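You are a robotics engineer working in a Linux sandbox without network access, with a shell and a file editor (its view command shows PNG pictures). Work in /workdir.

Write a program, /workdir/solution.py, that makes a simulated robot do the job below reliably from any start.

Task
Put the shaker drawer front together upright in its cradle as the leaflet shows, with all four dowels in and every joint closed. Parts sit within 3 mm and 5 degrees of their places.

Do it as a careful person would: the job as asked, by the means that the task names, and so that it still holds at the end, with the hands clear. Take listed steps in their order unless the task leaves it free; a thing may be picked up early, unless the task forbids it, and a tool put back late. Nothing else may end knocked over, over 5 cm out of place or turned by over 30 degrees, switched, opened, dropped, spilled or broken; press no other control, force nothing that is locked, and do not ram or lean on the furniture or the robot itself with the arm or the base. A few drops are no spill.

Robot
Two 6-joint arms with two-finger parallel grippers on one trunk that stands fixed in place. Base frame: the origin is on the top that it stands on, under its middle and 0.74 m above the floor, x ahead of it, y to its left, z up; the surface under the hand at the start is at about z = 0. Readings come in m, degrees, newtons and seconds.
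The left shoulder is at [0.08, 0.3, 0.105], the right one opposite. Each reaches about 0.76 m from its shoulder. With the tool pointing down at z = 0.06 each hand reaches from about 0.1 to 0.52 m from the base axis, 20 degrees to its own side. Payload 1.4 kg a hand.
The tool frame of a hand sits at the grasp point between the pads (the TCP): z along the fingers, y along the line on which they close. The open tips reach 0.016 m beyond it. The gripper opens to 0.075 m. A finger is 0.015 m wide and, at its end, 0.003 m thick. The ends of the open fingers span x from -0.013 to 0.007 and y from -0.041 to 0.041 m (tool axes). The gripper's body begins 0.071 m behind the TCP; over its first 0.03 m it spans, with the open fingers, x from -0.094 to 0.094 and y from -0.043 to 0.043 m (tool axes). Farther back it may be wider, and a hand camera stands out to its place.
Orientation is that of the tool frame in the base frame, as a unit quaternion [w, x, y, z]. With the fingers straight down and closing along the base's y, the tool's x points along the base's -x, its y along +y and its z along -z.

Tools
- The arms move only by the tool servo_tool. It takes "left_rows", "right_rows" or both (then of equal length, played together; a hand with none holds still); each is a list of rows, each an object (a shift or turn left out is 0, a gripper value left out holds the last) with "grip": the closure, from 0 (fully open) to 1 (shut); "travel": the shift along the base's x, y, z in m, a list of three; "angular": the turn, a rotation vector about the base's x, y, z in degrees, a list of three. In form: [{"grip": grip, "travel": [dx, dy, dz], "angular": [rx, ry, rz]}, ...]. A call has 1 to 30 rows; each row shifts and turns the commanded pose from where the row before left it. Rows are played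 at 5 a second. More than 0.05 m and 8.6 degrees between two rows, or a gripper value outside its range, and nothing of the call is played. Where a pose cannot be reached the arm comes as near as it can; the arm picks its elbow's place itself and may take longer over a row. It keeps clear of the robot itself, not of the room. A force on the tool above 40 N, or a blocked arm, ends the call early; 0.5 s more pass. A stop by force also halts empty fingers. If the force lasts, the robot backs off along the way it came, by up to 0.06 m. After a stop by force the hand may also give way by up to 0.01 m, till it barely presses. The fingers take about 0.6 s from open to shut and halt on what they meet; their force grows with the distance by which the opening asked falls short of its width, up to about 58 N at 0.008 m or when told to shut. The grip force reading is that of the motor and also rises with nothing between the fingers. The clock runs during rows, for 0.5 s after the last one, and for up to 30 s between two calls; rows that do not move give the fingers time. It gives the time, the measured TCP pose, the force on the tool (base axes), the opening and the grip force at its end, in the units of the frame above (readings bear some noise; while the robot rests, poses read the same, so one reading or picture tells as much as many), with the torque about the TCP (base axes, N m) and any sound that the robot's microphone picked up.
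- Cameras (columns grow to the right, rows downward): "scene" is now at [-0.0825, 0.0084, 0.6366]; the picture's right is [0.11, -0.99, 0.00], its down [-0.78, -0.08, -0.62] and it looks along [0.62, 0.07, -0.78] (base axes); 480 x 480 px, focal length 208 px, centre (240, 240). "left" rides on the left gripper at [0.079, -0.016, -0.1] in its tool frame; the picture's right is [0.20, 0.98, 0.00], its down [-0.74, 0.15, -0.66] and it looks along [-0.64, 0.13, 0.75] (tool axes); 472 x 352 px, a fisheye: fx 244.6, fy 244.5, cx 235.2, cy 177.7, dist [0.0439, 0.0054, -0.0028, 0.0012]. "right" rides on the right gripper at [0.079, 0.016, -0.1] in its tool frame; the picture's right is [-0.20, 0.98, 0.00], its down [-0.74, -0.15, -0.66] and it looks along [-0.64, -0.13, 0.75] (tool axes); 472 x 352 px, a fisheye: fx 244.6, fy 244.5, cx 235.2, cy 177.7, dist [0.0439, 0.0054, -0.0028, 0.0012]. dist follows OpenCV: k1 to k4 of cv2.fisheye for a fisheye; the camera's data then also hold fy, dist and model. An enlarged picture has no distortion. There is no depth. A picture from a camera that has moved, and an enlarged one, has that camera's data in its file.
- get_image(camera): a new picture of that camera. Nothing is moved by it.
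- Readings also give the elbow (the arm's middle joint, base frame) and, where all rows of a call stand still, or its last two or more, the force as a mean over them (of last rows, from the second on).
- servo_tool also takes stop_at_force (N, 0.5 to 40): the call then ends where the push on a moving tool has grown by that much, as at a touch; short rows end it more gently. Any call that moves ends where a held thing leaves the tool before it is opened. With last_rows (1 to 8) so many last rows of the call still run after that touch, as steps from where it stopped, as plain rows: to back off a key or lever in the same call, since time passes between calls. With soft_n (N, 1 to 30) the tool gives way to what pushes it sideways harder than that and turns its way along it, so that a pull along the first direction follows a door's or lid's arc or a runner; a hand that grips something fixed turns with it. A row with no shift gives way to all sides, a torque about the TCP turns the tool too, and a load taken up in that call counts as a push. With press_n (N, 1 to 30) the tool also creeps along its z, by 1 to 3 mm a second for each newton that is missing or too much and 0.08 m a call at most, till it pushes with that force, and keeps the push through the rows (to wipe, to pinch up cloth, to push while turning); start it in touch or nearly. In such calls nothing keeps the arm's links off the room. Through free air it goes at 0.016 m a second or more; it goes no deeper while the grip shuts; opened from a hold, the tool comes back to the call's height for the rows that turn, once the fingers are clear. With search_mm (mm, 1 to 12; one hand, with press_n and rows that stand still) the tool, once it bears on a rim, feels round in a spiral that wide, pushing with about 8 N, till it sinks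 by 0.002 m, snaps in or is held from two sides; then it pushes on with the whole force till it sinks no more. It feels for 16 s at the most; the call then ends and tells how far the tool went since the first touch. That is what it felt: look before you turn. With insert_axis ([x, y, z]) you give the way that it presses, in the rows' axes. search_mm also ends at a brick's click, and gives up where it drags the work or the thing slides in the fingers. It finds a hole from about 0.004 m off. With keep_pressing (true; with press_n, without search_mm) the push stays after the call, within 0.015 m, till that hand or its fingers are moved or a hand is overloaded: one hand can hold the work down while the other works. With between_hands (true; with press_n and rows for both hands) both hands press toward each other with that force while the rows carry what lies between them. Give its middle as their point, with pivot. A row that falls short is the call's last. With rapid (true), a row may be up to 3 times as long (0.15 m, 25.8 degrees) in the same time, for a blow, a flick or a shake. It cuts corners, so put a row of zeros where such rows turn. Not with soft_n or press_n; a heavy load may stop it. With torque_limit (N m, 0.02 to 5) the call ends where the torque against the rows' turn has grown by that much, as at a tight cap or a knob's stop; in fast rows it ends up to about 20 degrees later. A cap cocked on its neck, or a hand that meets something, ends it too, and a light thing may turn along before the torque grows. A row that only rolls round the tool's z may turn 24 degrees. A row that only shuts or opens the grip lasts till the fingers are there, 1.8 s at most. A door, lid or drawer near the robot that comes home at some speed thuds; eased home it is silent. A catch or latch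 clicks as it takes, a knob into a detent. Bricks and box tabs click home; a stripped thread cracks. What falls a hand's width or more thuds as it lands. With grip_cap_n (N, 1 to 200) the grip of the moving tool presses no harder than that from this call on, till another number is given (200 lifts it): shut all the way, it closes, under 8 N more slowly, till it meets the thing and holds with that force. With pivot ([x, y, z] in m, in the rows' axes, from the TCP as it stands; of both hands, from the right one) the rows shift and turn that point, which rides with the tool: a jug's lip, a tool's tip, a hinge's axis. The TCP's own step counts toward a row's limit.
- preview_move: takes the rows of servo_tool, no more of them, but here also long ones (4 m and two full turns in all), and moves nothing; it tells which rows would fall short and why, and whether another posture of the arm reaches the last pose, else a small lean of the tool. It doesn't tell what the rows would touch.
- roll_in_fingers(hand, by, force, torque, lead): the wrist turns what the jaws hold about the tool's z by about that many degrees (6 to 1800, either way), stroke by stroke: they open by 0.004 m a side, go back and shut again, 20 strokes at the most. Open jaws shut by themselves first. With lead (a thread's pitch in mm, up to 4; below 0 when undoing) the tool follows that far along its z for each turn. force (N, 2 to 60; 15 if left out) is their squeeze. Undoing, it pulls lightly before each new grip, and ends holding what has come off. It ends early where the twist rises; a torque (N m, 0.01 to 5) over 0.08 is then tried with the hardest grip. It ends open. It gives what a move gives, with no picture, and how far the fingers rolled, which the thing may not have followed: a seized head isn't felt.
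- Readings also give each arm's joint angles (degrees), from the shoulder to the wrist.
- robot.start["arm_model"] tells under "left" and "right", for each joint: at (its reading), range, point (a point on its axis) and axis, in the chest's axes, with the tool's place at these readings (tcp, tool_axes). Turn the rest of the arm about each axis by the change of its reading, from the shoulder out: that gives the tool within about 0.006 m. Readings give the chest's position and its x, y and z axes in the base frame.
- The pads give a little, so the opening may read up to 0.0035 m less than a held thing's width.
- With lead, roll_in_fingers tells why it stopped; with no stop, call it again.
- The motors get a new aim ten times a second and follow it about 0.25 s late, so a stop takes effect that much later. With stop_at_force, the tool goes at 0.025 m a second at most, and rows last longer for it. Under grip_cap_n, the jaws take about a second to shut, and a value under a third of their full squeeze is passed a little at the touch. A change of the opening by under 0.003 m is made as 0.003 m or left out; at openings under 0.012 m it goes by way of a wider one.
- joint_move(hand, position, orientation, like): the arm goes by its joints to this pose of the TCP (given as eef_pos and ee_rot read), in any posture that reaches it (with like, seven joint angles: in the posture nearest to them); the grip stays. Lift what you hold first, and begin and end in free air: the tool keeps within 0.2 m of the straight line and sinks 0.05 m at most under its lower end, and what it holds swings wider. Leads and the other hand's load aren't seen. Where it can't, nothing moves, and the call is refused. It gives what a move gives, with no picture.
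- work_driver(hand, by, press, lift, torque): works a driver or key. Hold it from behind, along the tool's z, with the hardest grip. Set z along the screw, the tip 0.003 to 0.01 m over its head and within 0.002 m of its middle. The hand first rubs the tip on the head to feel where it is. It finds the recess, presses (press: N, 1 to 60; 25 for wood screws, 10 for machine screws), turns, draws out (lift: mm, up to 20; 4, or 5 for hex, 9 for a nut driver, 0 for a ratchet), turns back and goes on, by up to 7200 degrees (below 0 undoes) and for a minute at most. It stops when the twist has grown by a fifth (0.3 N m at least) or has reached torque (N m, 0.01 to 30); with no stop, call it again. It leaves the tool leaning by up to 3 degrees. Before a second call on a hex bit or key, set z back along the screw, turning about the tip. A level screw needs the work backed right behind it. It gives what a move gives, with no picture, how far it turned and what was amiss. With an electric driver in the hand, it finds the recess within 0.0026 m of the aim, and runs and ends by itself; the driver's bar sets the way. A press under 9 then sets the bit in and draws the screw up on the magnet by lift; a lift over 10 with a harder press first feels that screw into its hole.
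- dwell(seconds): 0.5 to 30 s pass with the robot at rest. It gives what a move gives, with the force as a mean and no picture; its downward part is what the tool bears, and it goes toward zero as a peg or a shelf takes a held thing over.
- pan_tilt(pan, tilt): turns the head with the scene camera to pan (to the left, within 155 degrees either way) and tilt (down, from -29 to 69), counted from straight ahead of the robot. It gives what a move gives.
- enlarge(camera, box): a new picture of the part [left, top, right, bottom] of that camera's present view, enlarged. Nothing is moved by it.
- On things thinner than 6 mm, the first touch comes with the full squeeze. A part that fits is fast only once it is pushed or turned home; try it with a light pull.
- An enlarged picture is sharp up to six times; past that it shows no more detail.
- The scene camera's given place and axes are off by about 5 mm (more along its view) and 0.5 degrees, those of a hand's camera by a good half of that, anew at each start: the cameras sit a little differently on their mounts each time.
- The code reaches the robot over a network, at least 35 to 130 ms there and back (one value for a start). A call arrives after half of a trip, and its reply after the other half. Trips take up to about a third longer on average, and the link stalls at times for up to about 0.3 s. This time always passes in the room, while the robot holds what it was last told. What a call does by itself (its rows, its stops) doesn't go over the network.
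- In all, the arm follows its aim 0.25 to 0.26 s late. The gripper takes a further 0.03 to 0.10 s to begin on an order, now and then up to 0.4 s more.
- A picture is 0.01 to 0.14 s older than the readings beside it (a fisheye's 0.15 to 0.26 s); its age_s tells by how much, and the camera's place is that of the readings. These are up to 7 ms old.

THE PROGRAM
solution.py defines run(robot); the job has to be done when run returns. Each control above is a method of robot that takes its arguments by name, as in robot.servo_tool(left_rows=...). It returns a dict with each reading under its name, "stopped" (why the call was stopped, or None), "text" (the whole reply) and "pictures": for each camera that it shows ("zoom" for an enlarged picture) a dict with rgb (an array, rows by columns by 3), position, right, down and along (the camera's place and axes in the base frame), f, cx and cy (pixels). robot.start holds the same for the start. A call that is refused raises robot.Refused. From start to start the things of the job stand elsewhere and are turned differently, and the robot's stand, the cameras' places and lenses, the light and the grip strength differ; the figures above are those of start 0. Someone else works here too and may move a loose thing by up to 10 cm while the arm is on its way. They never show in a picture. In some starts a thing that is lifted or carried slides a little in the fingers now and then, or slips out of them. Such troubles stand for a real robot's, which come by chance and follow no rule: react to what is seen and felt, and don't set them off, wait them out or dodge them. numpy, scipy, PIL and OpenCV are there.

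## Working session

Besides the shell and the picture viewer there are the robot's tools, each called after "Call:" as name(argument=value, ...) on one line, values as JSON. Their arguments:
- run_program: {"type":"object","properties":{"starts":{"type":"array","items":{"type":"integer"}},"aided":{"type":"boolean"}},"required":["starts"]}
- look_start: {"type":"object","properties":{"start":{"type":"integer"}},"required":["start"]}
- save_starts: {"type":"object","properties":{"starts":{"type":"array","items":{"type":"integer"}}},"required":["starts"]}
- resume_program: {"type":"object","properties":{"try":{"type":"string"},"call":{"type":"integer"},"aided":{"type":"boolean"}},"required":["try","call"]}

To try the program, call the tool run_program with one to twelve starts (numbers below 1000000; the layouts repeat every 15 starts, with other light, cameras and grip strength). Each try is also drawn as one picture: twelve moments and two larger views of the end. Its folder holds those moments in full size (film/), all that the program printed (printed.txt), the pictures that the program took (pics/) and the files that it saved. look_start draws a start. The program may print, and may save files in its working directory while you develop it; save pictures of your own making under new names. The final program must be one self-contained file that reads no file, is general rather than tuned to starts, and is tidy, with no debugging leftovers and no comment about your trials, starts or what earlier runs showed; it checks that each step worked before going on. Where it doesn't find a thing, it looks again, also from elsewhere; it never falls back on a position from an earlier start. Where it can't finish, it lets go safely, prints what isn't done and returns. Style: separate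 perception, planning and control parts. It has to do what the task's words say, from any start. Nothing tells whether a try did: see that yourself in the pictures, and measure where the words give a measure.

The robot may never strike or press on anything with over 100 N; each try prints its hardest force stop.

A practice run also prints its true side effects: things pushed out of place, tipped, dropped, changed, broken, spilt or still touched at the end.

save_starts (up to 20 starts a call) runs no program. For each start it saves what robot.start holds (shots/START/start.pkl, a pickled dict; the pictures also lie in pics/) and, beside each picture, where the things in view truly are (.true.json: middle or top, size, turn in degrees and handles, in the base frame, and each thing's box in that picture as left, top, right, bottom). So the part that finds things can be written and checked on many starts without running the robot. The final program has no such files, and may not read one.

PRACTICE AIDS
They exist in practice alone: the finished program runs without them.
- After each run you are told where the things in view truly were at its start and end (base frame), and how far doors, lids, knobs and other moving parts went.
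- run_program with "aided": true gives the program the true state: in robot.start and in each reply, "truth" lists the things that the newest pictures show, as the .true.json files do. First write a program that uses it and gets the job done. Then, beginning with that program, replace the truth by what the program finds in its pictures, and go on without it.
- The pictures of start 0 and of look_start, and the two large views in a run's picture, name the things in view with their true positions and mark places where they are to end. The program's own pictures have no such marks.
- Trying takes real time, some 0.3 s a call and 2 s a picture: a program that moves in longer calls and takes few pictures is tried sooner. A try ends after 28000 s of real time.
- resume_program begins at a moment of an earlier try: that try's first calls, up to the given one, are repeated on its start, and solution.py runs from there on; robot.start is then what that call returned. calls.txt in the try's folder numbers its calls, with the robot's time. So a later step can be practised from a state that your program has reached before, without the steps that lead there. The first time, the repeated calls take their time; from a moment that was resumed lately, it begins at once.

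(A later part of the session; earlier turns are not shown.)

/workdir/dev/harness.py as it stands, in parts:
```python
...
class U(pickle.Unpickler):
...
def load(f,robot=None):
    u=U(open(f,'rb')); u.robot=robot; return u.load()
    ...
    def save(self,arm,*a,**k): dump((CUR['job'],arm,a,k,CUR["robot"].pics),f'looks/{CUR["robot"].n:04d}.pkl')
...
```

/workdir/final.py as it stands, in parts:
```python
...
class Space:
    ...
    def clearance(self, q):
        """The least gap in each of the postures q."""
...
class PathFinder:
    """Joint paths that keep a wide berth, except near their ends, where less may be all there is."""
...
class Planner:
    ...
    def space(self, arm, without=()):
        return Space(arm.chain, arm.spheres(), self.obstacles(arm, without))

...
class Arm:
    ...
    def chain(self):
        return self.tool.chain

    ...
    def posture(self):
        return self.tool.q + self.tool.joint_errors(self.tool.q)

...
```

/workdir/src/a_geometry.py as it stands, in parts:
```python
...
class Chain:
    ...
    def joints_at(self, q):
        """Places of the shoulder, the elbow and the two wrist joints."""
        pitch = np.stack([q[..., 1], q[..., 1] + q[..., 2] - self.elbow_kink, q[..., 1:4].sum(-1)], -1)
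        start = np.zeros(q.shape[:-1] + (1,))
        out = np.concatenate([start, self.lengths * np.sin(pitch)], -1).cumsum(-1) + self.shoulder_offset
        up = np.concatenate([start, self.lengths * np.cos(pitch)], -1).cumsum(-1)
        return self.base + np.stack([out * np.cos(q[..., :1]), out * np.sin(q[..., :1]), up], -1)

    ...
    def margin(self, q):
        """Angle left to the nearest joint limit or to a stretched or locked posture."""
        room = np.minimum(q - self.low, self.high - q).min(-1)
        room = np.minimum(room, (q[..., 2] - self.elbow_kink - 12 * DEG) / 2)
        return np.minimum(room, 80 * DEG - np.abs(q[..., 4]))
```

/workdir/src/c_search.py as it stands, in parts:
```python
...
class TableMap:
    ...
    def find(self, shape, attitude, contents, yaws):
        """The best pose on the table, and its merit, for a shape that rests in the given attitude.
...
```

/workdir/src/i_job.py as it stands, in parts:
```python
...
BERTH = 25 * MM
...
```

View /workdir/runs/024_start37/fits/0491.jpg

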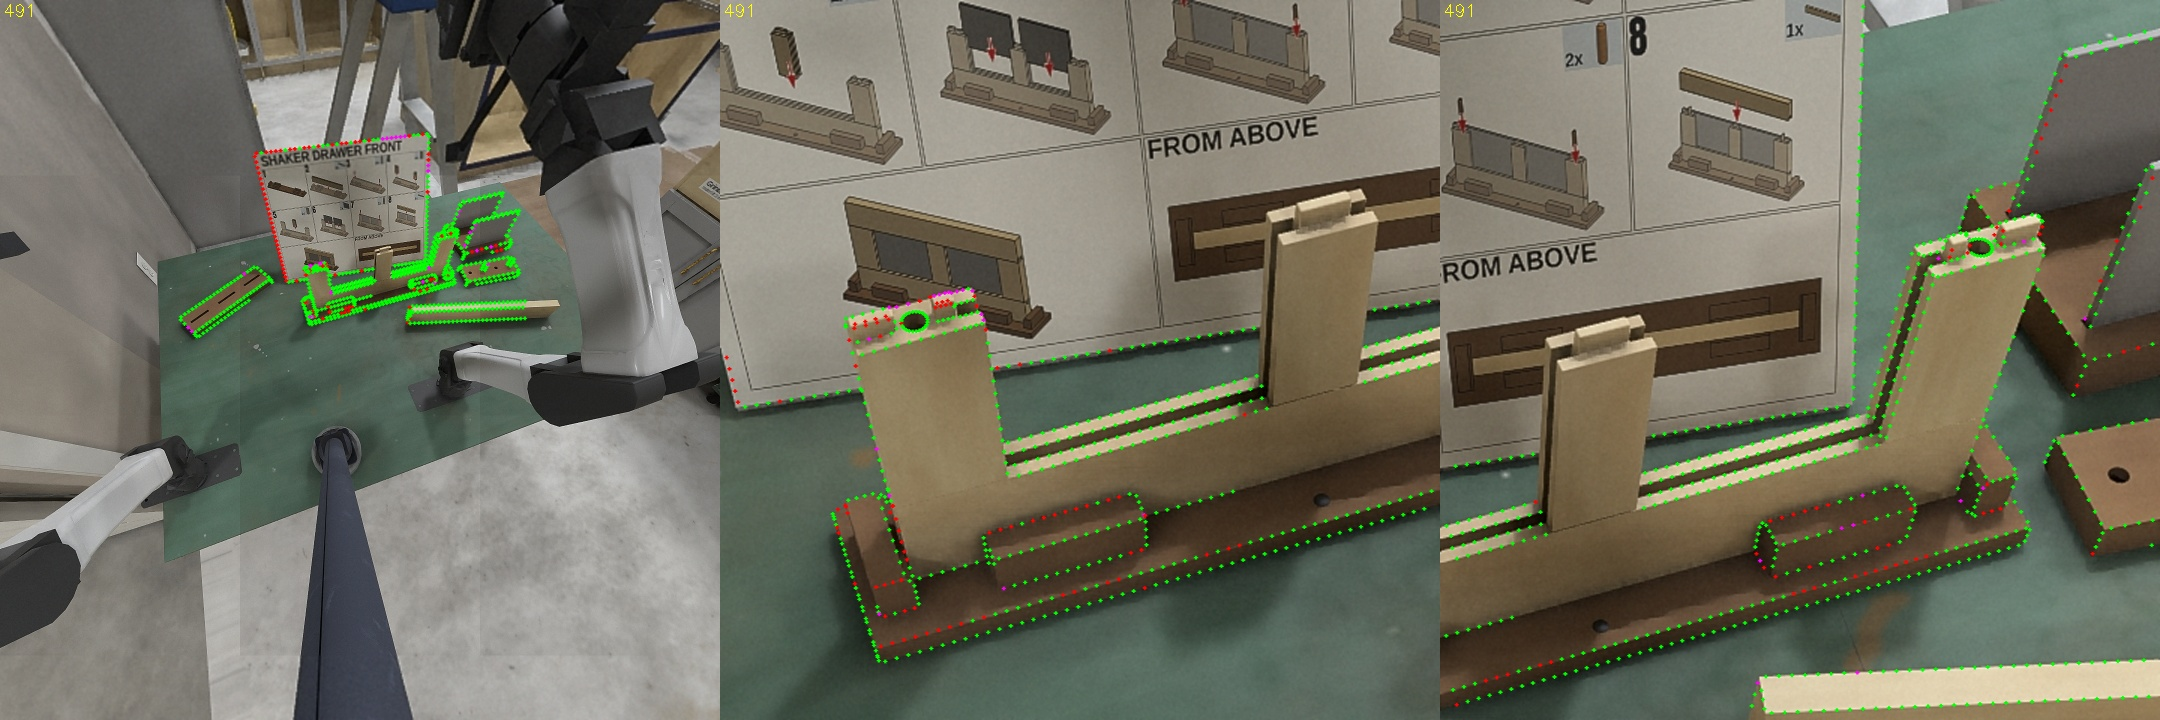

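```bash
cd /workdir && cat src/b_edges.py
```

```text
from a_geometry import *
# ======================================================================================
# Perception: pictures, and fitting the drawings to the edges in them
# ======================================================================================

# A tint is log red/green, log blue/green and, with little weight, log brightness. These are the
# tints of each material's upright and level faces, less that of the table.
TINTS = {"table": ((0.0, 0.0, -0.08), (0.0, 0.0, 0.0)),
         "wood": ((0.28, -0.17, 0.0), (0.21, -0.05, 0.12)),
         "brown": ((0.38, -0.18, -0.14), (0.38, -0.13, -0.03)),
         "dowel": ((0.51, -0.37, -0.06), (0.38, -0.18, 0.08)),
         "panel": ((0.18, 0.06, -0.04), (0.17, 0.06, 0.05)),
         "paper": ((0.16, 0.06, 0.06), (0.16, 0.06, 0.11)),
         "robot": ((0.17, 0.08, -0.2), (0.17, 0.08, -0.15)),
         "room": ((0.17, 0.06, 0.03), (0.17, 0.06, 0.03))}
MATERIALS = list(TINTS)
TINT_TABLE = np.array(list(TINTS.values()))
CLEAR_CUT = 0.09  # the least change of tint by which an edge is known from a shadow
TABLE, ROBOT, ROOM = (MATERIALS.index(name) for name in ("table", "robot", "room"))


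class Frame:
    """A pose that a fit may change."""

    def __init__(self, T):
        self.T = np.array(T)


class Body:
    """A shape that rides on a frame."""

    def __init__(self, name, shape, frame, offset=None):
        self.name, self.shape, self.frame = name, shape, frame
        self.offset = np.eye(4) if offset is None else offset

    @property
    def T(self):
        return self.frame.T @ self.offset

    def corners(self):
        return transform(self.T, self.shape.corners)


class Picture:
    """An image with its lens model; `frame` is the pose of the camera that took it."""

    def __init__(self, data, frame=None):
        self.rgb = np.asarray(data["rgb"])
        self.height, self.width = self.rgb.shape[:2]
        self.focal = np.array([data["f"], data.get("fy", data["f"])], float)
        self.fisheye = np.array(data["dist"], float) if data.get("model") == "fisheye" else None
        self.centre = np.array([data["cx"], data["cy"]], float)
        axes = np.array([data["right"], data["down"], data["along"]], float).T
        self.given = pose(Rotation.from_matrix(axes).as_matrix(), data["position"])
        self.frame = frame or Frame(self.given)
        self._smoothed = {}

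    def _bend(self, angle):
        return angle * np.polyval(np.r_[self.fisheye[::-1], 1.0], angle ** 2)

    def pixels(self, local):
        """Pixel coordinates of points in the camera's own axes."""
        if self.fisheye is None:
            return self.centre + self.focal * local[..., :2] / np.maximum(local[..., 2:], 1e-4)
        across = np.maximum(np.linalg.norm(local[..., :2], axis=-1, keepdims=True), 1e-9)
        return self.centre + self.focal * local[..., :2] / across * self._bend(np.arctan2(across, local[..., 2:]))

    def project(self, points):
        return self.pixels(transform(inverse(self.frame.T), points))

    def rays(self, pixels):
        """Unit directions, in the world's axes, that the pixels look along."""
        xy = (pixels - self.centre) / self.focal
        if self.fisheye is None:
            local = unit(np.c_[xy, np.ones(len(xy))])
        else:
            bent = np.maximum(np.linalg.norm(xy, axis=1, keepdims=True), 1e-9)
            angle = bent.copy()
            for _ in range(6):
                angle *= bent / self._bend(angle)
            local = np.c_[xy / bent * np.sin(angle), np.cos(angle)]
        return local @ self.frame.T[:3, :3].T

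    def contains(self, pixels, border=0.0):
        return np.all((pixels > border) & (pixels < np.array([self.width, self.height]) - border), axis=-1)

    def colours(self, pixels, blur=0.7):
        """Smoothed colour at the pixels (any leading shape)."""
        if blur not in self._smoothed:
            self._smoothed[blur] = cv2.GaussianBlur(self.rgb.astype(np.float32), (0, 0), blur)
        at = (pixels - 0.5).astype(np.float32)
        at = at.reshape(len(at), -1, 2)
        found = cv2.remap(self._smoothed[blur], at[..., 0], at[..., 1], cv2.INTER_CUBIC,
                          borderMode=cv2.BORDER_REPLICATE)
        return np.maximum(found, 0).reshape(pixels.shape[:-1] + (3,))


def tint_of(colours):
    logs = np.log(colours + 6.0)
    return np.stack([logs[..., 0] - logs[..., 1], logs[..., 2] - logs[..., 1], 0.2 * logs[..., 1]], -1)


def cast(origin, directions, bodies):
    """What each ray meets first: distance, material, surface normal and index of the body."""
    count = len(directions)
    distance, material, owner = np.full(count, 9.0), np.full(count, ROOM), np.full(count, -1)
    normal = np.tile(UP, (count, 1))
    for index, body in enumerate(bodies):
        T = body.T
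        start, along = transform(inverse(T), origin), directions @ T[:3, :3]
        for solid in body.shape.solids:
            to_centre = solid.centre - start
            near = np.flatnonzero(to_centre @ to_centre - (along @ to_centre) ** 2 < solid.radius ** 2)
            if not len(near):
                continue
            slope = along[near] @ solid.planes[:, :3].T
            slope[np.abs(slope) < 1e-12] = 1e-12
            reach = -(solid.planes[:, :3] @ start + solid.planes[:, 3]) / slope
            entering = np.where(slope < 0, reach, -np.inf)
            face, enter = entering.argmax(1), entering.max(1)
            hit = (enter < np.where(slope > 0, reach, np.inf).min(1)) & (enter > 0) & (enter < distance[near])
            rays = near[hit]
            distance[rays], material[rays], owner[rays] = enter[hit], MATERIALS.index(solid.material), index
            normal[rays] = solid.planes[face[hit], :3] @ T[:3, :3].T
    return distance, material, normal, owner


class Outline:
    """Points on those edges of a body that a picture should show, and the change of tint across each."""

    def __init__(self, picture, body, scene, spacing=7.0, gap=2.5):
        self.picture, self.body = picture, body
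        eye = picture.frame.T[:3, 3]
        points, tangents, edge, share = self._spread(body.shape, transform(inverse(body.T), eye), spacing)
        self.points, self.tangents, self.edge, self.share = points, tangents, edge, share
        self.contrast, self.trust = np.zeros((len(points), 3)), np.ones(len(points))
        self.is_clear = np.zeros(len(points), bool)
        pixels, normals = self.in_picture()
        inside = picture.contains(pixels, 4.0) & (self.local()[:, 2] > 0.02)
        self._keep(inside)
        pixels, normals = pixels[inside], normals[inside]
        if not len(pixels):
            return
        offsets = np.array([-gap, -0.3, 0.0, 0.3, gap])
        probes = pixels[:, None] + offsets[:, None] * normals[:, None]
        rays = picture.rays(probes.reshape(-1, 2))
        distance, material, surface, _ = (a.reshape((len(pixels), 5) + a.shape[1:]) for a in cast(eye, rays, scene))
        hits = rays.reshape(-1, 5, 3) * distance[..., None]

        def same_face(i, j):
            return ((material[:, i] == material[:, j]) & ((surface[:, i] * surface[:, j]).sum(1) > 0.9)
                    & (np.abs(((hits[:, i] - hits[:, j]) * surface[:, i]).sum(1)) < 0.5 * MM))

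        seen = distance[:, 2] > np.linalg.norm(self.local(), axis=1) - 0.3 * MM
        distinct = ~same_face(1, 3) | body.shape.is_rim[self.edge]
        is_round = material == MATERIALS.index("dowel")
        alone = ((same_face(0, 1) | is_round[:, :2].all(1)) & (same_face(3, 4) | is_round[:, 3:].all(1)))
        boundary = (material[:, 1] != material[:, 3]) & (material[:, 0] == material[:, 1]) & (material[:, 3] == material[:, 4])
        tints = TINT_TABLE[material, (surface[..., 2] > 0.6).astype(int)]
        self.contrast = (tints[:, 3] - tints[:, 1]) * (material[:, 3] != material[:, 1])[:, None]
        self.trust = np.where(alone, 1.0, 0.15)
        self.is_clear = (np.linalg.norm(self.contrast, axis=1) > CLEAR_CUT) & (material != ROOM).all(1)
        unscreened = (material != ROBOT).all(1) | ((body.shape.material == "robot") & boundary)
        self._keep(seen & distinct & (alone | boundary) & unscreened)

    def _spread(self, shape, eye, spacing):
        ends, normals = shape.edges, shape.edge_normals
        facing = np.einsum("ekj,ej->ek", normals, eye - ends.mean(1)) > 0
        sharp = (((normals[:, 0] * normals[:, 1]).sum(1) < 0.82)
                 & (shape.rounding * self.picture.focal[0] < 2 * np.linalg.norm(eye - ends.mean(1), axis=1)))
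        wanted = np.where(shape.is_rim, facing[:, 0], (facing[:, 0] != facing[:, 1]) | (facing.all(1) & sharp))
        edge = np.flatnonzero(wanted)
        a, b = ends[edge, 0], ends[edge, 1]
        span = np.arccos(np.clip((unit(a - eye) * unit(b - eye)).sum(1), -1, 1)) * self.picture.focal[0]
        counts = np.where(span > 1.0, np.clip(np.maximum(span / spacing, np.minimum(span / 3, 4)), 1, 300), 0).astype(int)
        share = np.concatenate([(np.arange(n) + 0.5) / n for n in counts] + [[]])
        edge = np.repeat(edge, counts)
        a, b = ends[edge, 0], ends[edge, 1]
        return a + share[:, None] * (b - a), unit(b - a), edge, share

    def _keep(self, mask):
        for name in ("points", "tangents", "edge", "share", "contrast", "trust", "is_clear"):
            setattr(self, name, getattr(self, name)[mask])

    def local(self):
        return transform(inverse(self.picture.frame.T) @ self.body.T, self.points)

    def in_picture(self):
        """Where the points fall in the picture, and the edge normals there."""
        relative = inverse(self.picture.frame.T) @ self.body.T
        local = transform(relative, self.points)
        pixels = self.picture.pixels(local)
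        along = self.picture.pixels(local + 1e-4 * self.tangents @ relative[:3, :3].T) - pixels
        return pixels, unit(np.c_[-along[:, 1], along[:, 0]] + 1e-12)

    def match(self, reach):
        """Looks across each point, up to `reach` pixels away, for the edge that it stands for."""
        pixels, normals = self.in_picture()
        self.normals, self.found, self.weight = normals, pixels, np.zeros(len(pixels))
        if not len(pixels):
            return
        stride, blur = (0.5, 0.6) if reach < 7 else (1.0, 1.2)
        offsets = np.arange(-math.ceil(reach / stride) - 3, math.ceil(reach / stride) + 4) * stride
        sideways = np.c_[normals[:, 1], -normals[:, 0]][:, None] * 1.5
        line = pixels[:, None] + offsets[:, None] * normals[:, None]
        profile = sum(self.picture.colours(line + k * sideways, blur) for k in (-1, 0, 1)) / 3
        before, after = profile[:, :-4], profile[:, 4:]
        offsets = offsets[2:-2]
        strength = np.linalg.norm(after - before, axis=2)
        size = np.linalg.norm(self.contrast, axis=1, keepdims=True)
        agreement = ((tint_of(after) - tint_of(before)) * self.contrast[:, None]).sum(2) / np.maximum(size, CLEAR_CUT) ** 2
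        relative = strength / (np.linalg.norm(after + before, axis=2) / 2 + 40)
        merit = np.where(size > CLEAR_CUT, np.clip(agreement / 0.35, 0, 1), 0.6 * np.clip(relative / 0.09, 0, 1) * (reach < 7))
        peak = np.zeros_like(strength, bool)
        peak[:, 1:-1] = (strength[:, 1:-1] >= strength[:, :-2]) & (strength[:, 1:-1] > strength[:, 2:])
        merit = merit * peak * (relative > 0.025) * self.picture.contains(line[:, 2:-2], 1.5)
        best = (merit * np.sqrt(relative) * np.exp(-0.5 * (offsets / (0.7 * reach)) ** 2))[:, 1:-1].argmax(1) + 1
        rows = np.arange(len(pixels))
        left, middle, right = (strength[rows, best + k] for k in (-1, 0, 1))
        vertex = np.clip(0.5 * (left - right) / np.minimum(left - 2 * middle + right, -1e-6), -0.5, 0.5)
        self.found = pixels + (offsets[best] + vertex * stride)[:, None] * normals
        self.weight = np.where(merit[rows, best] > 0.25, merit[rows, best], 0.0) * (self.trust if reach < 7 else 1.0)

    def merits(self, poses):
        """Roughly how many of the points lie on an edge of the picture with the body in each of these poses."""
        picture = self.picture
        gap = max(2.5, 1.2 * MM * picture.focal[0] / np.median(np.linalg.norm(self.local(), axis=1)))
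        pixels, across = picture.project(placed(poses, self.points)), gap * self.in_picture()[1]
        before, after = (picture.colours(pixels + e * across, round(gap / 1.6)) for e in SIDES)
        size = np.maximum(np.linalg.norm(self.contrast, axis=1), CLEAR_CUT)
        agreement = ((tint_of(after) - tint_of(before)) * self.contrast).sum(2) / size ** 2
        relative = np.linalg.norm(after - before, axis=2) / (np.linalg.norm(after + before, axis=2) / 2 + 40)
        merit = np.where(self.is_clear, np.clip(agreement / 0.7, -1, 1), 0.5 * np.clip(relative / 0.15, 0, 1))
        return (merit * picture.contains(pixels)).sum(1)

    def misses(self):
        return ((self.picture.pixels(self.local()) - self.found) * self.normals).sum(1)

    def slopes(self):
        """How the misses change with a step of the camera's frame and of the body's frame."""
        local = self.local()
        base = self.picture.pixels(local)
        gradient = np.stack([((self.picture.pixels(local + 1e-6 * axis) - base) * self.normals).sum(1) / 1e-6
                             for axis in np.eye(3)], 1)
        in_frame = gradient @ (inverse(self.picture.frame.T) @ self.body.frame.T)[:3, :3]
        on_frame = transform(self.body.offset, self.points)
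        return -np.c_[gradient, np.cross(local, gradient)], np.c_[in_frame, np.cross(on_frame, in_frame)]

    def variances(self):
        """Variance of each miss. The points of one edge share the drawing's error, so they count less."""
        group = np.where(self.body.shape.is_short[self.edge], 0, self.edge + 1)
        fellows = np.bincount(group)[group]
        drawing = 0.1 * MM * self.picture.focal[0] / np.linalg.norm(self.local(), axis=1)
        return 0.4 ** 2 + 0.5 * fellows * (0.25 ** 2 + drawing ** 2)

    def hits(self):
        """Which points have an edge of the picture right under them."""
        return (self.weight > 0) & (np.abs(self.misses()) < 1.2)


def spread(shifts, turns):
    """Covariance of a pose from standard deviations in mm and degrees, along and about its own axes."""
    return np.diag(np.r_[np.broadcast_to(shifts, 3) * MM, np.broadcast_to(turns, 3) * DEG] ** 2)


def carried(T):
    """Matrix that turns a step of one frame into the step of a frame that rides on it at T."""
    Rt = T[:3, :3].T
    return np.block([[Rt, Rt @ np.cross(np.eye(3), T[:3, 3]).T], [np.zeros((3, 3)), Rt]])


class Tie:
    """The belief that a frame stands at `expected`, in the axes of the frame `base` or of the world."""

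    def __init__(self, frame, covariance, base=None, expected=None):
        self.frame, self.base, self.information = frame, base, np.linalg.inv(covariance)
        self.expected = self.actual() if expected is None else expected

    def actual(self):
        return self.frame.T if self.base is None else inverse(self.base.T) @ self.frame.T


class Fit:
    """Moves the tied frames until the outlines of the bodies lie on the edges in the pictures."""

    def __init__(self, views, scene, ties):
        self.views, self.scene, self.ties = views, scene, ties
        self.frames = list(dict.fromkeys(tie.frame for tie in ties))
        self.outlines, self.information = [], None

    def run(self, reaches=(14, 8, 5, 3, 2)):
        for reach in reaches:
            outlines = (Outline(picture, body, self.scene) for picture, bodies in self.views for body in bodies)
            self.outlines = [outline for outline in outlines if len(outline.points)]
            for outline in self.outlines:
                outline.match(reach)
            for _ in range(3):
                self._improve(max(reach / 2.5, 0.8))
        return self

    def _columns(self, count, *slopes):
        J = np.zeros((count, 6 * len(self.frames)))
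        for frame, slope in slopes:
            if frame in self.frames:
                first = 6 * self.frames.index(frame)
                J[:, first:first + 6] += slope
        return J

    def _improve(self, tolerance):
        H, g = 0.0, 0.0
        for tie in self.ties:
            J = self._columns(6, (tie.frame, np.eye(6)), (tie.base, -carried(tie.actual())))
            H = H + J.T @ tie.information @ J
            g = g - J.T @ tie.information @ step_between(tie.expected, tie.actual())
        for outline in self.outlines:
            misses = outline.misses()
            weight = outline.weight / (1 + (misses / tolerance) ** 2) ** 2 / outline.variances()
            J = self._columns(len(misses), *zip((outline.picture.frame, outline.body.frame), outline.slopes()))
            H, g = H + J.T @ (J * weight[:, None]), g - J.T @ (weight * misses)
        self.information = H
        for frame, step in zip(self.frames, np.linalg.solve(H, g).reshape(-1, 6)):
            frame.T = nudged(frame.T, step)

    def covariance(self, frame, base=None):
        """Uncertainty of a frame, in the world or as seen from another frame."""
        relative = frame.T if base is None else inverse(base.T) @ frame.T
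        J = self._columns(6, (frame, np.eye(6)), (base, -carried(relative)))
        return J @ np.linalg.solve(self.information, J.T)

    def support(self, body=None, picture=None):
        """The share of the clear-cut edge points that were found, and their number."""
        hits = [o.hits()[o.is_clear] for o in self.outlines if body in (None, o.body) and picture in (None, o.picture)]
        hits = np.concatenate(hits + [[]])
        return hits.sum() / (len(hits) + 1), len(hits)

    def evidence(self):
        """Edge points that were found, less those that were not."""
        return sum((o.trust * np.where(o.hits(), np.minimum(o.weight / o.trust / 0.6, 1.0), -0.7)).sum()
                   for o in self.outlines)


def best_shift(picture, bodies, scene, reach):
    """The bodies' middle in the picture, and the shift in pixels that lays their outlines best on its edges."""
    pixels, normals, contrast = np.zeros((0, 2)), np.zeros((0, 2)), np.zeros((0, 3))
    for outline in (Outline(picture, body, scene) for body in bodies):
        if len(outline.points):
            pixels, normals, contrast = (np.vstack([old, new[outline.is_clear]]) for old, new in zip(
                (pixels, normals, contrast), outline.in_picture() + (outline.contrast,)))
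    if len(pixels) < 8:
        return picture.centre, np.zeros(2)
    steps = np.arange(-reach, reach + 1, 2.0)
    shifts = np.stack(np.meshgrid(steps, steps), -1).reshape(-1, 2)
    at, across = pixels[:, None] + shifts, 3 * normals[:, None]
    change = tint_of(picture.colours(at + across, 2.0)) - tint_of(picture.colours(at - across, 2.0))
    agreement = (change * contrast[:, None]).sum(2) / (contrast ** 2).sum(1)[:, None]
    merit = (np.clip(agreement, -0.7, 0.7) * picture.contains(at)).mean(0)
    return pixels.mean(0), shifts[(merit - 0.03 * (shifts ** 2).sum(1) / reach ** 2).argmax()]


def mosaic(wide, tiles, scale):
    """One picture, `scale` times the size of the wide one, with the enlarged tiles pasted in."""
    data = dict(wide, f=wide["f"] * scale, cx=wide["cx"] * scale, cy=wide["cy"] * scale)
    data["rgb"] = cv2.resize(np.asarray(wide["rgb"]), None, fx=scale, fy=scale, interpolation=cv2.INTER_CUBIC)
    for tile in tiles:
        k = data["f"] / tile["f"]
        placing = np.array([[k, 0, data["cx"] - 0.5 - k * (tile["cx"] - 0.5)],
                            [0, k, data["cy"] - 0.5 - k * (tile["cy"] - 0.5)]])
        pasted = data["rgb"].copy()
        cv2.warpAffine(np.asarray(tile["rgb"]), placing, pasted.shape[1::-1], pasted, cv2.INTER_LINEAR,
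                       cv2.BORDER_TRANSPARENT)
        covered = (pasted != data["rgb"]).any(2)
        exposure = data["rgb"][covered].mean(0) / pasted[covered].mean(0)
        data["rgb"][covered] = np.minimum(pasted[covered] * exposure + 0.5, 255)
    return data
```

```bash
cd /workdir && cat dev/rp.py dev/replay.py dev/viz.py; python -c "
from PIL import Image
ims=[Image.open(f'runs/024_start37/fits/{n:04d}.jpg') for n in (336,344)]
print([i.size for i in ims])
W=max(i.size[0] for i in ims); H=sum(i.size[1] for i in ims)
o=Image.new('RGB',(W,H)); y=0
for i in ims: o.paste(i,(0,y)); y+=i.size[1]
o.save('/tmp/a.jpg',quality=90)"
```

```text
import harness as H, sys, replay as R, d_world as W
from i_job import *
of=W.Sighting.fit; otp=W.Sighting.try_poses
name=sys.argv[3]
def show(s,tag):
    for t in s.things:
        if t.name==name and (t.slot or isinstance(t.support,Arm)):
            print(tag,step_between(t.slot.nominal,t.frame.base and inverse(t.frame.base.T)@t.T)/np.repeat([MM,DEG],3) if t.slot else step_between(t.frame.relative,inverse(t.frame.base.T)@t.T)/np.repeat([MM,DEG],3),[tuple(np.round(s.last.support(t,p),2)) for p in s.pictures])
def fit(s,b,r): of(s,b,r); show(s,f'fit{r}')
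def tp(s,t,*a,**k): r=otp(s,t,*a,**k); print('try',t.name,r); return r
W.Sighting.fit=fit; W.Sighting.try_poses=tp
R.replay(sys.argv[1],int(sys.argv[2]))
"""python replay.py RUN CALL: repeats a look offline; overlay in view/fits"""
import harness as H, sys, glob, json, cv2, os, time
from i_job import *
class Replay:
    def __init__(s,run,k):
        fs=[f for f in sorted(glob.glob(run+'/pics/*.png'),key=lambda f:int(os.path.basename(f).split('_')[0])) if not os.path.basename(f).startswith('000')]
        s.fs=fs[k:]; s.n=0; s.pics=0
    def nxt(s):
        f=s.fs.pop(0); d=json.load(open(f[:-3]+'json')); d['rgb']=cv2.imread(f)[...,::-1].copy(); return d
    def get_image(s,camera): return {'pictures':{camera:s.nxt()}}
    def enlarge(s,camera,box): return {'pictures':{'zoom':s.nxt()}}
def replay(run,n,first=[True]):
    run=glob.glob(f'/workdir/runs/{run}*')[0]
    f=max(f for f in glob.glob(run+'/looks/*.pkl') if int(f[-8:-4])<n)
    job,arm,a,k,pics=H.load(f); r=Replay(run,pics); r.n=n; job.eyes.robot=r; os.chdir('/workdir/view')
    if first: H.install(r,{'replay':1}); first.clear()
    H.CUR['robot']=r
    t=time.time(); s=job.eyes.look(arm,*a,**k); print(f'{time.time()-t:.1f}s'); return job,arm,s
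if __name__=='__main__':
    for n in sys.argv[2:]: replay(sys.argv[1],int(n))
import cv2, numpy as np
def draw(pic,outs,scale=2,tag=''):
    im=cv2.resize(pic.rgb[:,:,::-1],None,fx=scale,fy=scale,interpolation=cv2.INTER_CUBIC)
    for o in outs:
        if o.picture is not pic or not len(o.points): continue
        px,_=o.in_picture()
        if hasattr(o,'weight'): m=np.abs(o.misses()); w=o.weight
        else: m=np.zeros(len(px)); w=m
        for p,a,b in zip(px,m,w):
            c=(255,0,255) if b==0 else ((0,255,0) if a<0.7 else (0,0,255))
            cv2.circle(im,tuple((( p*scale-.5)*16).astype(int)),22,c,-1,cv2.LINE_AA,4)
    cv2.putText(im,tag,(3,16),0,0.55,(0,255,255),1)
    return im
[(2160, 720), (2160, 720)]
```

View /tmp/a.jpg

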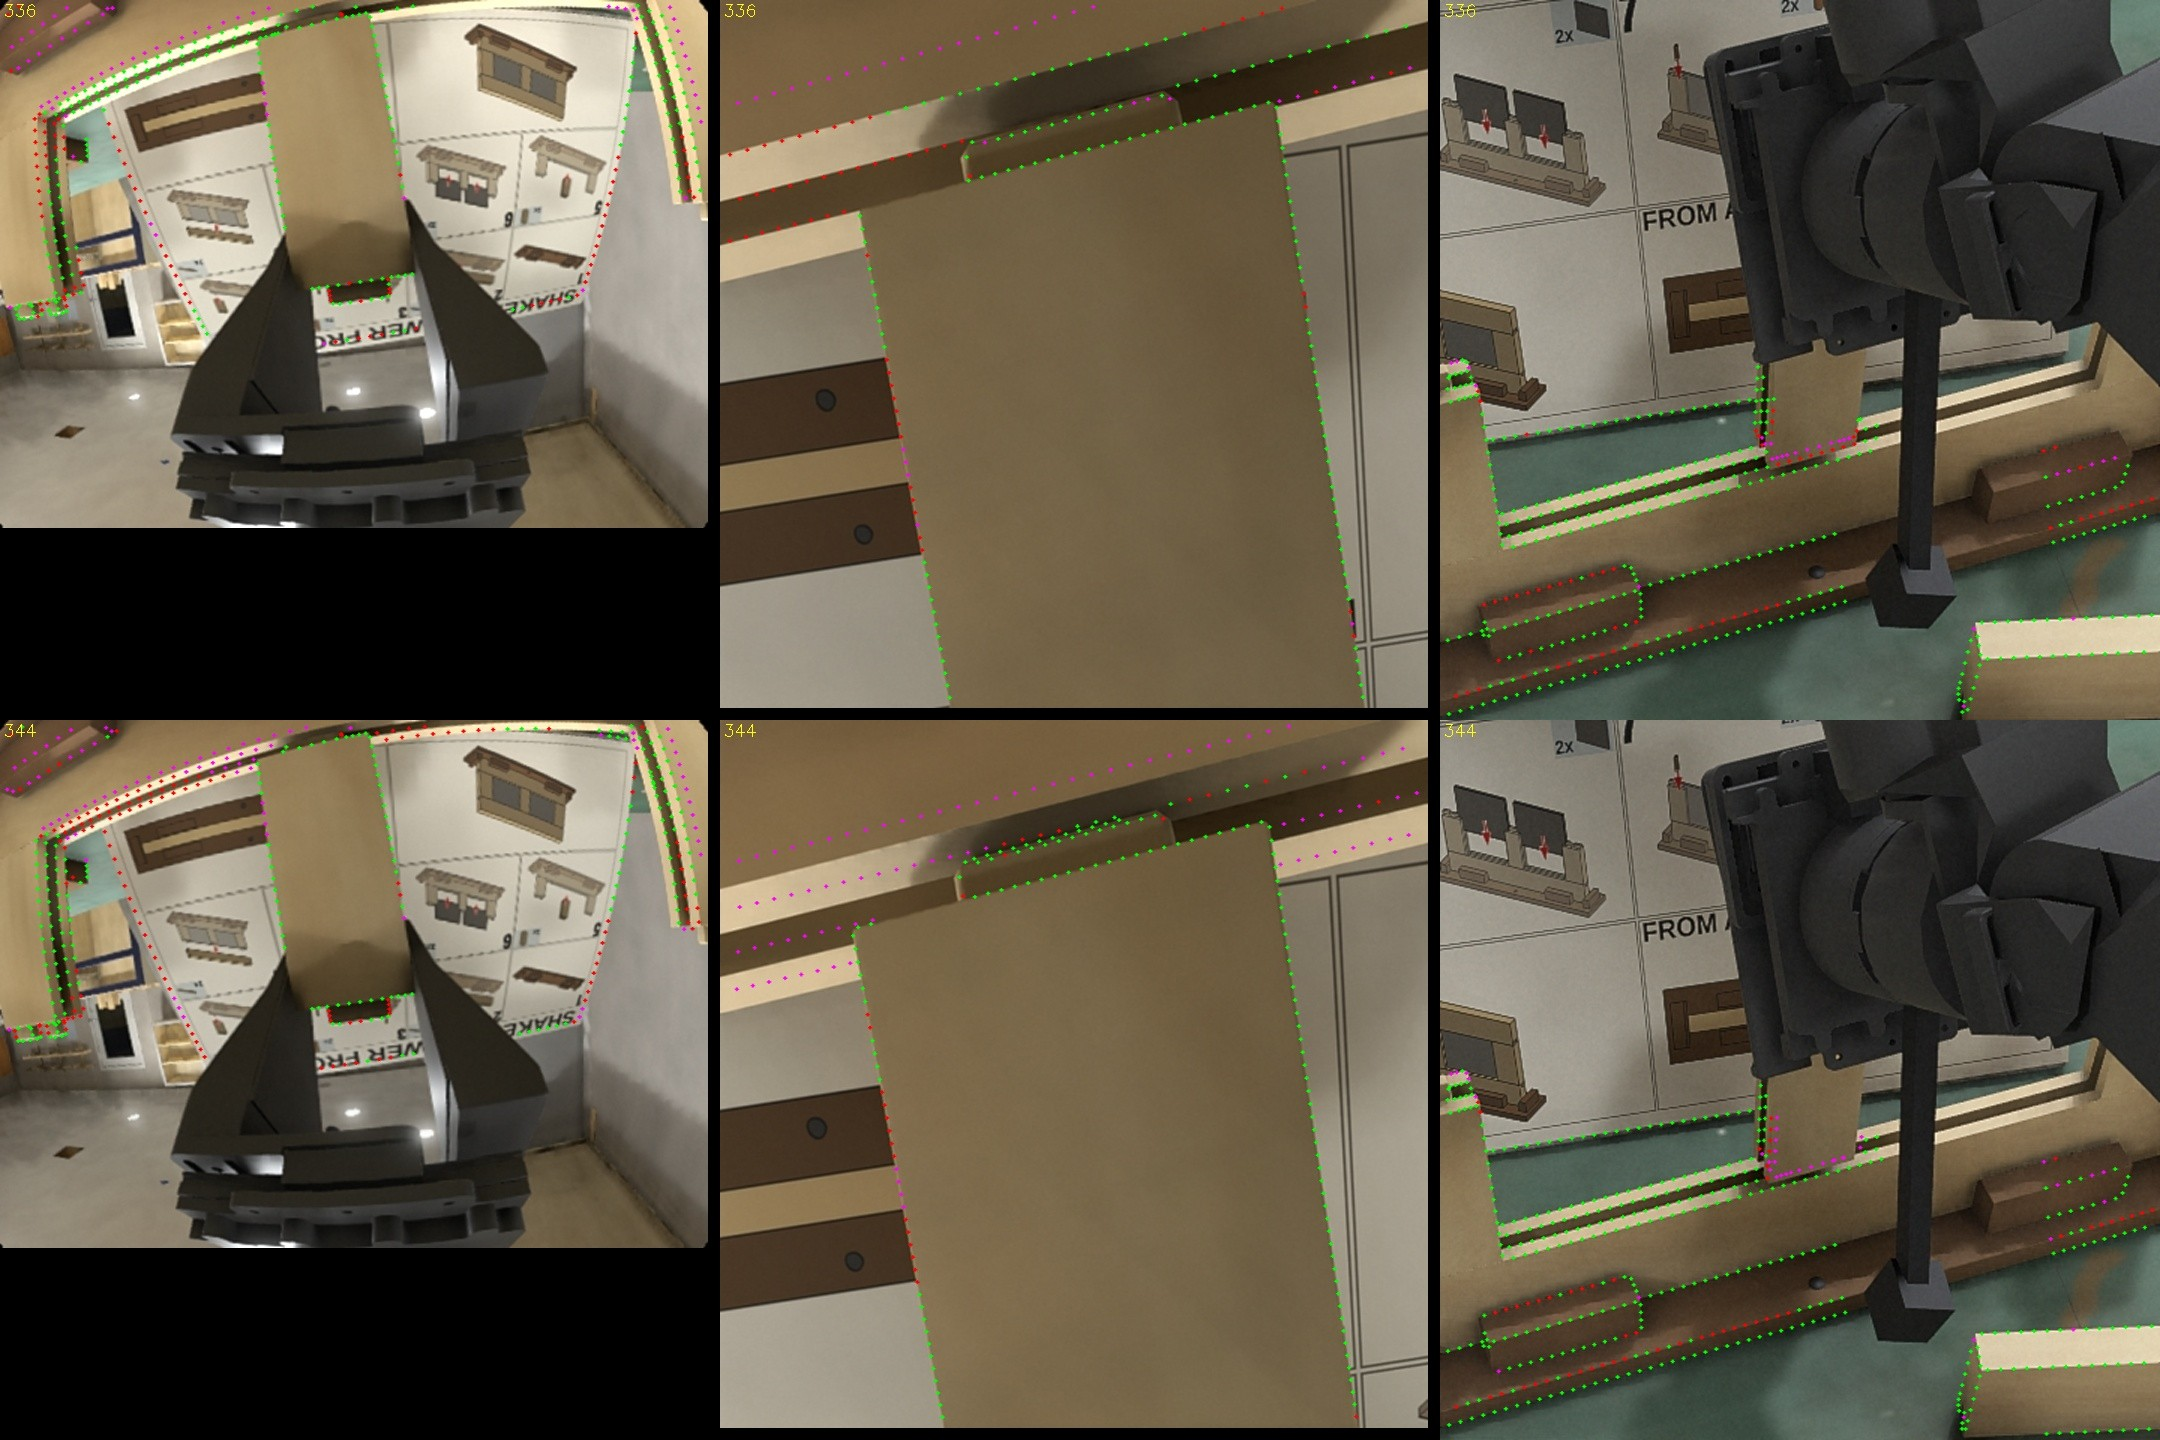

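```bash
cd /workdir && cat > /tmp/t1.py <<'E'
import harness as H
from i_job import *
job=H.load('/workdir/runs/024_start37/state_647.pkl')
L,R=job.arms
pl=job.planner
for a in job.arms:
    print(a.hand,a.held and a.held.name,np.degrees(a.posture()),a.T[:3,3]*1000,a.T[:3,2],'clear',pl.space(a).clearance(np.array([a.posture(),PARKED]))*1000,'margin',np.degrees(a.chain.margin(a.posture())))
    t=time.time() if 0 else 0
    import time
    t=time.time(); pf=PathFinder(pl.space(a),a.posture(),PARKED,BERTH,pl.random); r=pf.find(); print(r and len(r),time.time()-t)
    w=a.chain.joints_at(a.posture()[None])[:,3]-a.chain.base; q=a.posture()
    print('wrist radial',w[:,0]*np.cos(q[0])+w[:,1]*np.sin(q[0]))
print(np.degrees(R.chain.low),np.degrees(R.chain.high))
E
PYTHONPATH=dev:. python /tmp/t1.py; sed -n 1,336p src/a_geometry.py
```

```text
"""Assembles a shaker drawer front upright in its cradle.

The file has four parts: geometry (poses, part drawings, arm kinematics), perception (finding and
measuring parts in pictures), planning (grasps and free paths) and control (moves and job steps).
"""
import collections
import contextlib
import copy
import itertools
import math

import cv2
import numpy as np
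from scipy import ndimage
from scipy.spatial import ConvexHull, cKDTree
from scipy.spatial.transform import Rotation

MM = 0.001
DEG = math.pi / 180
HANDS = ("left", "right")
UP = np.array([0.0, 0.0, 1.0])
STEP_UNITS = np.repeat([MM, DEG], 3)


# ======================================================================================
# Geometry: poses
# ======================================================================================

def unit(v):
    return v / np.linalg.norm(v, axis=-1, keepdims=True)


def rotation(vector):
    x, y, z = vector
    angle = math.sqrt(x * x + y * y + z * z)
    if angle < 1e-12:
        return np.eye(3)
    k = np.array([[0, -z, y], [z, 0, -x], [-y, x, 0]]) / angle
    return np.eye(3) + math.sin(angle) * k + (1 - math.cos(angle)) * (k @ k)


def rotation_vector(R):
    return Rotation.from_matrix(R).as_rotvec()


def pose(R=None, p=None):
    T = np.eye(4)
    if R is not None:
        T[:3, :3] = R
    if p is not None:
        T[:3, 3] = p
    return T


def shift(x=0.0, y=0.0, z=0.0):
    return pose(None, (x, y, z))


def turn(x=0.0, y=0.0, z=0.0):
    return pose(rotation((x, y, z)))


def inverse(T):
    return pose(T[:3, :3].T, -T[:3, :3].T @ T[:3, 3])


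def transform(T, points):
    return np.asarray(points) @ T[:3, :3].T + T[:3, 3]


def placed(poses, points):
    """The points as each of several poses carries them."""
    return points @ poses[:, :3, :3].transpose(0, 2, 1) + poses[:, None, :3, 3]


def nudged(T, step):
    """T moved by a (shift, rotation vector) step that is given in its own axes."""
    return T @ pose(rotation(step[3:]), step[:3])


def step_between(A, B):
    """The step for which nudged(A, step) is B."""
    D = inverse(A) @ B
    return np.r_[D[:3, 3], rotation_vector(D[:3, :3])]


def blend(A, B, share):
    return nudged(A, step_between(A, B) * share)


def heading(T):
    return math.atan2(T[1, 0], T[0, 0])


def lean(T):
    """Angle between the z axis of T and the vertical."""
    return math.acos(min(1.0, max(-1.0, T[2, 2])))


def flat_pose(x, y, yaw, z=0.0):
    return shift(x, y, z) @ turn(z=yaw)


# ======================================================================================
# Geometry: solids and the drawings of the parts (drawn in mm, kept in m)
# ======================================================================================

class Solid:
    """A convex piece of one material: its corners, face planes and edges."""

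    def __init__(self, corners, material):
        corners = np.asarray(corners, float)
        hull = ConvexHull(corners)
        _, first, face_of = np.unique(np.round(hull.equations * [1, 1, 1, 100], 4) + 0.0, axis=0,
                                      return_index=True, return_inverse=True)
        self.material = material
        self.corners = corners[hull.vertices]
        self.triangles = corners[hull.simplices]
        self.planes = hull.equations[first]
        ends, normals = [], []
        for i, (triangle, neighbours) in enumerate(zip(hull.simplices, hull.neighbors)):
            for k, j in enumerate(neighbours):
                if j > i and face_of[i] != face_of[j]:
                    ends.append(corners[np.delete(triangle, k)])
                    normals.append([hull.equations[i, :3], hull.equations[j, :3]])
        self.edges = np.array(ends)
        self.edge_normals = np.array(normals)
        self.centre = (self.corners.min(0) + self.corners.max(0)) / 2
        self.half = self.corners.max(0) - self.centre
        self.radius = np.linalg.norm(self.corners - self.centre, axis=1).max()


class Shape:
    """Convex solids, the rims of the holes that are bored in them, and by how much their edges are rounded."""

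    def __init__(self, solids, rims=(), rounding=0.0):
        self.solids, self.rounding = solids, rounding
        self.corners = np.vstack([s.corners for s in solids])
        self.low, self.high = self.corners.min(0), self.corners.max(0)
        self.material = solids[0].material
        self.edges = np.concatenate([s.edges for s in solids] + [r[0] for r in rims])
        self.edge_normals = np.concatenate([s.edge_normals for s in solids] + [r[1] for r in rims])
        self.is_rim = np.arange(len(self.edges)) >= sum(len(s.edges) for s in solids)
        self.is_short = np.linalg.norm(self.edges[:, 0] - self.edges[:, 1], axis=1) < 3 * MM
        self._skins = {}

    def skin(self, spacing):
        """Points all over the surface, about `spacing` apart."""
        if spacing not in self._skins:
            points = [self.corners]
            for a, b, c in np.concatenate([s.triangles for s in self.solids]):
                n = math.ceil(2 * max(np.linalg.norm(v) for v in (b - a, c - a, c - b)) / spacing)
                u, v = np.array([(i, j) for i in range(n + 1) for j in range(n + 1 - i)]).T[..., None] / n
                points.append(a + u * (b - a) + v * (c - a))
            points = np.vstack(points)
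            tree, taken, kept = cKDTree(points), np.zeros(len(points), bool), []
            for i, point in enumerate(points):
                if not taken[i]:
                    kept.append(point)
                    taken[tree.query_ball_point(point, 0.75 * spacing)] = True
            self._skins[spacing] = np.array(kept)
        return self._skins[spacing]


def box_corners(xs, ys, zs):
    return np.array(list(itertools.product(xs, ys, zs)), float) * MM


def box(xs, ys, zs, material):
    return Solid(box_corners(xs, ys, zs), material)


def loft(material, *layers):
    """The convex solid through rectangular layers, each given as (xs, ys, zs)."""
    return Solid(np.vstack([box_corners(*layer) for layer in layers]), material)


def ring(x, y, z, radius, count=20):
    a = np.arange(count) * 2 * math.pi / count
    return np.c_[x + radius * np.cos(a), y + radius * np.sin(a), np.full(count, z)] * MM


def hole_rim(x, z, facing, groove=0.0):
    points = ring(x, 0, z, 5.06, 24)
    edges = np.stack([points, np.roll(points, -1, 0)], 1)
    edges = edges[np.abs(edges.mean(1)[:, 1]) > groove * MM]
    inward = unit(np.array([x, 0, z]) * MM - edges.mean(1))
    return edges, np.stack([np.tile([0, 0, facing], (len(edges), 1)), inward], 1)


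def tenon(x0, x1, end):
    return loft("wood", ((x0, x1), (-2.9, 2.9), (end * 45, end * 52)),
                ((x0 + 0.9, x1 - 0.9), (-2.0, 2.0), (end * 53,)))


SIDES = (-1, 1)
CRADLE_FLOOR = 11.8


def draw_cradle():
    solids = [box((-215, 215), (-40, 40), (0, CRADLE_FLOOR), "brown")]
    for e in SIDES:
        solids += [loft("brown", ((e * 85, e * 155), (f * 9.9, f * 27.8), (CRADLE_FLOOR, 29.6)),
                        ((e * 85, e * 155), (f * 12.9, f * 27.8), (33.6,))) for f in SIDES]
        solids.append(loft("brown", ((e * 190.8, e * 208.8), (-25, 25), (CRADLE_FLOOR, 29.6)),
                           ((e * 193.8, e * 208.8), (-25, 25), (33.6,))))
    return Shape(solids)


def draw_rail():
    lips = [box((-190, 190), (f * 3.3, f * 9.5), (16, 25), "wood") for f in SIDES]
    return Shape([box((-190, 190), (-9.5, 9.5), (-25, 16), "wood")] + lips,
                 [hole_rim(e * 165, 25, 1, groove=3.6) for e in SIDES])


def draw_stile():
    lips = [box((16, 25), (f * 3.3, f * 9.5), (-45, 45), "wood") for f in SIDES]
    tenons = [tenon(x0, x1, e) for e in SIDES for x0, x1 in ((-25, -7.5), (7.5, 15.5))]
    return Shape([box((-25, 16), (-9.5, 9.5), (-45, 45), "wood")] + lips + tenons,
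                 [hole_rim(0, e * 45, e) for e in SIDES])


def draw_muntin():
    lips = [box((e * 11, e * 20), (f * 3.3, f * 9.5), (-45, 45), "wood") for e in SIDES for f in SIDES]
    return Shape([box((-11, 11), (-9.5, 9.5), (-45, 45), "wood")] + lips + [tenon(-10.3, 10.3, e) for e in SIDES])


def draw_finger(side):
    """One finger, with its pad on y = 0."""
    knee = [(3.2, 0, -16), (3.2, 7.1, -16), (-30, 0, -16), (-28, 6, -16)]
    tip = [(3.2, 0, 10.5), (2.8, 2.6, 10.8), (-8, 0, 10.5), (-8, 2.6, 10.8)]
    root = [(4.5, 2.5, -52), (5, 22.5, -52), (-58, 2, -52), (-58, 22.5, -52)]
    return Shape([Solid(np.array(corners) * [1, side, 1] * MM, "robot") for corners in (tip + knee, knee + root)]
                 + [loft("robot", ((-62, 5), (side * 2.5, side * 22.5), (-52,)),
                         ((-92, 8), (side * 4, side * 24), (-60, -75)))])


CRADLE, RAIL, STILE, MUNTIN = draw_cradle(), draw_rail(), draw_stile(), draw_muntin()
PANEL = Shape([box((-68.3, 68.3), (-2.9, 2.9), (-53, 53), "panel")], rounding=0.8 * MM)
DOWEL = Shape([Solid(np.vstack([ring(0, 0, e * z, r) for e in SIDES for z, r in ((16.95, 4.76), (19.05, 3.3))]),
                     "dowel")])
STILE_HOLDER = Shape([box((-125, 125), (-35, 35), (0, 19), "brown")])
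PANEL_HOLDER = Shape([box((-80, 80), (-65, 65), (0, 25), "brown")])
DOWEL_HOLDER = Shape([box((-80, 80), (-30, 30), (0, 19), "brown")])
LEAFLET = Shape([box((-210, 210), (-1, 1), (-151, 151), "paper")])
FINGERS = {side: draw_finger(side) for side in SIDES}
PALM = Shape([box((-94, 14), (-46, 46), (-95, -71), "robot"), box((-76, -12), (-32, 32), (-200, -95), "robot")])


# ======================================================================================
# Geometry: the kinematics of an arm
# ======================================================================================

def about(axis, angles):
    """Rotation matrices about the x (0), y (1) or z (2) axis for an array of angles."""
    R = np.zeros(np.shape(angles) + (3, 3))
    i, j = (axis + 1) % 3, (axis + 2) % 3
    R[..., axis, axis] = 1
    R[..., i, i] = R[..., j, j] = np.cos(angles)
    R[..., j, i] = np.sin(angles)
    R[..., i, j] = -R[..., j, i]
    return R


class Chain:
    """Closed-form kinematics. The joints are swing, shoulder, elbow, wrist pitch, wrist yaw and roll."""

    def __init__(self, model, chest):
        points, at = np.array(model["point"]) + chest, np.radians(model["at"])
        roll_axis = unit(np.array(model["axis"][6]))
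        wrist = points[6] + roll_axis * ((points[5] - points[6]) @ roll_axis)
        forearm = points[4] - points[3]
        self.base = np.r_[points[0][:2], points[1][2]]
        self.shoulder_offset = np.linalg.norm(points[1] - self.base)
        self.lengths = np.linalg.norm([points[3] - points[1], forearm, wrist - points[4]], axis=1)
        self.elbow_kink = at[1] + at[3] - math.acos(unit(forearm)[2])
        self.tool = np.array(model["tool_axes"]) @ (np.array(model["tcp"]) + chest - wrist) * [1, 0, 1]
        limits = np.radians(model["range"])[[0, 1, 3, 4, 5, 6]]
        limits[0] = np.array([-1, 1]) * np.abs(limits[0]).min()
        limits[4] -= limits[4].mean()
        self.low, self.high = limits.T

    def joints_at(self, q):
        """Places of the shoulder, the elbow and the two wrist joints."""
        pitch = np.stack([q[..., 1], q[..., 1] + q[..., 2] - self.elbow_kink, q[..., 1:4].sum(-1)], -1)
        start = np.zeros(q.shape[:-1] + (1,))
        out = np.concatenate([start, self.lengths * np.sin(pitch)], -1).cumsum(-1) + self.shoulder_offset
        up = np.concatenate([start, self.lengths * np.cos(pitch)], -1).cumsum(-1)
        return self.base + np.stack([out * np.cos(q[..., :1]), out * np.sin(q[..., :1]), up], -1)

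    def forward(self, q):
        R = about(2, q[..., 0]) @ about(1, q[..., 1:4].sum(-1)) @ about(0, -q[..., 4]) @ about(2, q[..., 5])
        T = np.zeros(q.shape[:-1] + (4, 4))
        T[..., :3, :3], T[..., :3, 3], T[..., 3, 3] = R, self.joints_at(q)[..., 3, :] + R @ self.tool, 1
        return T

    def solve(self, T):
        """Joint angles for tool poses; their margin is negative where a pose is out of reach."""
        R = T[..., :3, :3]
        wrist = T[..., :3, 3] - R @ self.tool - self.base
        swing = np.arctan2(wrist[..., 1], wrist[..., 0])
        local = about(2, -swing) @ R
        pitch = np.arctan2(local[..., 0, 2], local[..., 2, 2]) % (2 * math.pi)
        yaw = np.arcsin(np.clip(local[..., 1, 2], -1, 1))
        roll = np.arctan2(local[..., 1, 0], local[..., 1, 1])
        upper, fore, link = self.lengths
        out = np.hypot(wrist[..., 0], wrist[..., 1]) - self.shoulder_offset - link * np.sin(pitch)
        up = wrist[..., 2] - link * np.cos(pitch)
        cosine = (out ** 2 + up ** 2 - upper ** 2 - fore ** 2) / (2 * upper * fore)
        bend = np.arccos(np.clip(cosine, -1, 1))
        shoulder = np.arctan2(out, up) - np.arctan2(fore * np.sin(bend), upper + fore * np.cos(bend))
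        elbow = bend + self.elbow_kink
        return np.stack([swing, shoulder, elbow, pitch - shoulder - elbow, yaw, roll], -1)

    def jacobian(self, q):
        """Steps of the tool, in its own axes, per radian of each joint."""
        T = self.forward(q)
        return np.array([step_between(T, moved) for moved in self.forward(q + 1e-5 * np.eye(6))]).T / 1e-5

    def weight_torques(self, q):
        """About how hard the arm's own weight turns each joint, in N m."""
        postures = q + 1e-4 * np.vstack([np.zeros(6), np.eye(6)])
        gripper = self.forward(postures)[:, 2] @ [-0.035, 0.0, -0.1, 1.0]
        energy = self.joints_at(postures)[..., 2] @ [0.0, 10.0, 8.0, 4.0] + 7.0 * gripper
        return (energy[0] - energy[1:]) / 1e-4

    def force_torques(self, q, force, point=(0.0, 0.0, 0.0)):
        """How hard a force, in the world's axes, on a point of the tool turns each joint, in N m."""
        work = (self.forward(q + 1e-4 * np.vstack([np.zeros(6), np.eye(6)]))[:, :3] @ np.r_[point, 1.0]) @ force
        return (work[1:] - work[0]) / 1e-4

    def margin(self, q):
        """Angle left to the nearest joint limit or to a stretched or locked posture."""
        room = np.minimum(q - self.low, self.high - q).min(-1)
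        room = np.minimum(room, (q[..., 2] - self.elbow_kink - 12 * DEG) / 2)
        return np.minimum(room, 80 * DEG - np.abs(q[..., 4]))Traceback (most recent call last):
  File "/tmp/t1.py", line 1, in <module>
    import harness as H
  File "/workdir/dev/harness.py", line 4, in <module>
    import numpy as np, cv2
ModuleNotFoundError: No module named 'cv2'
```

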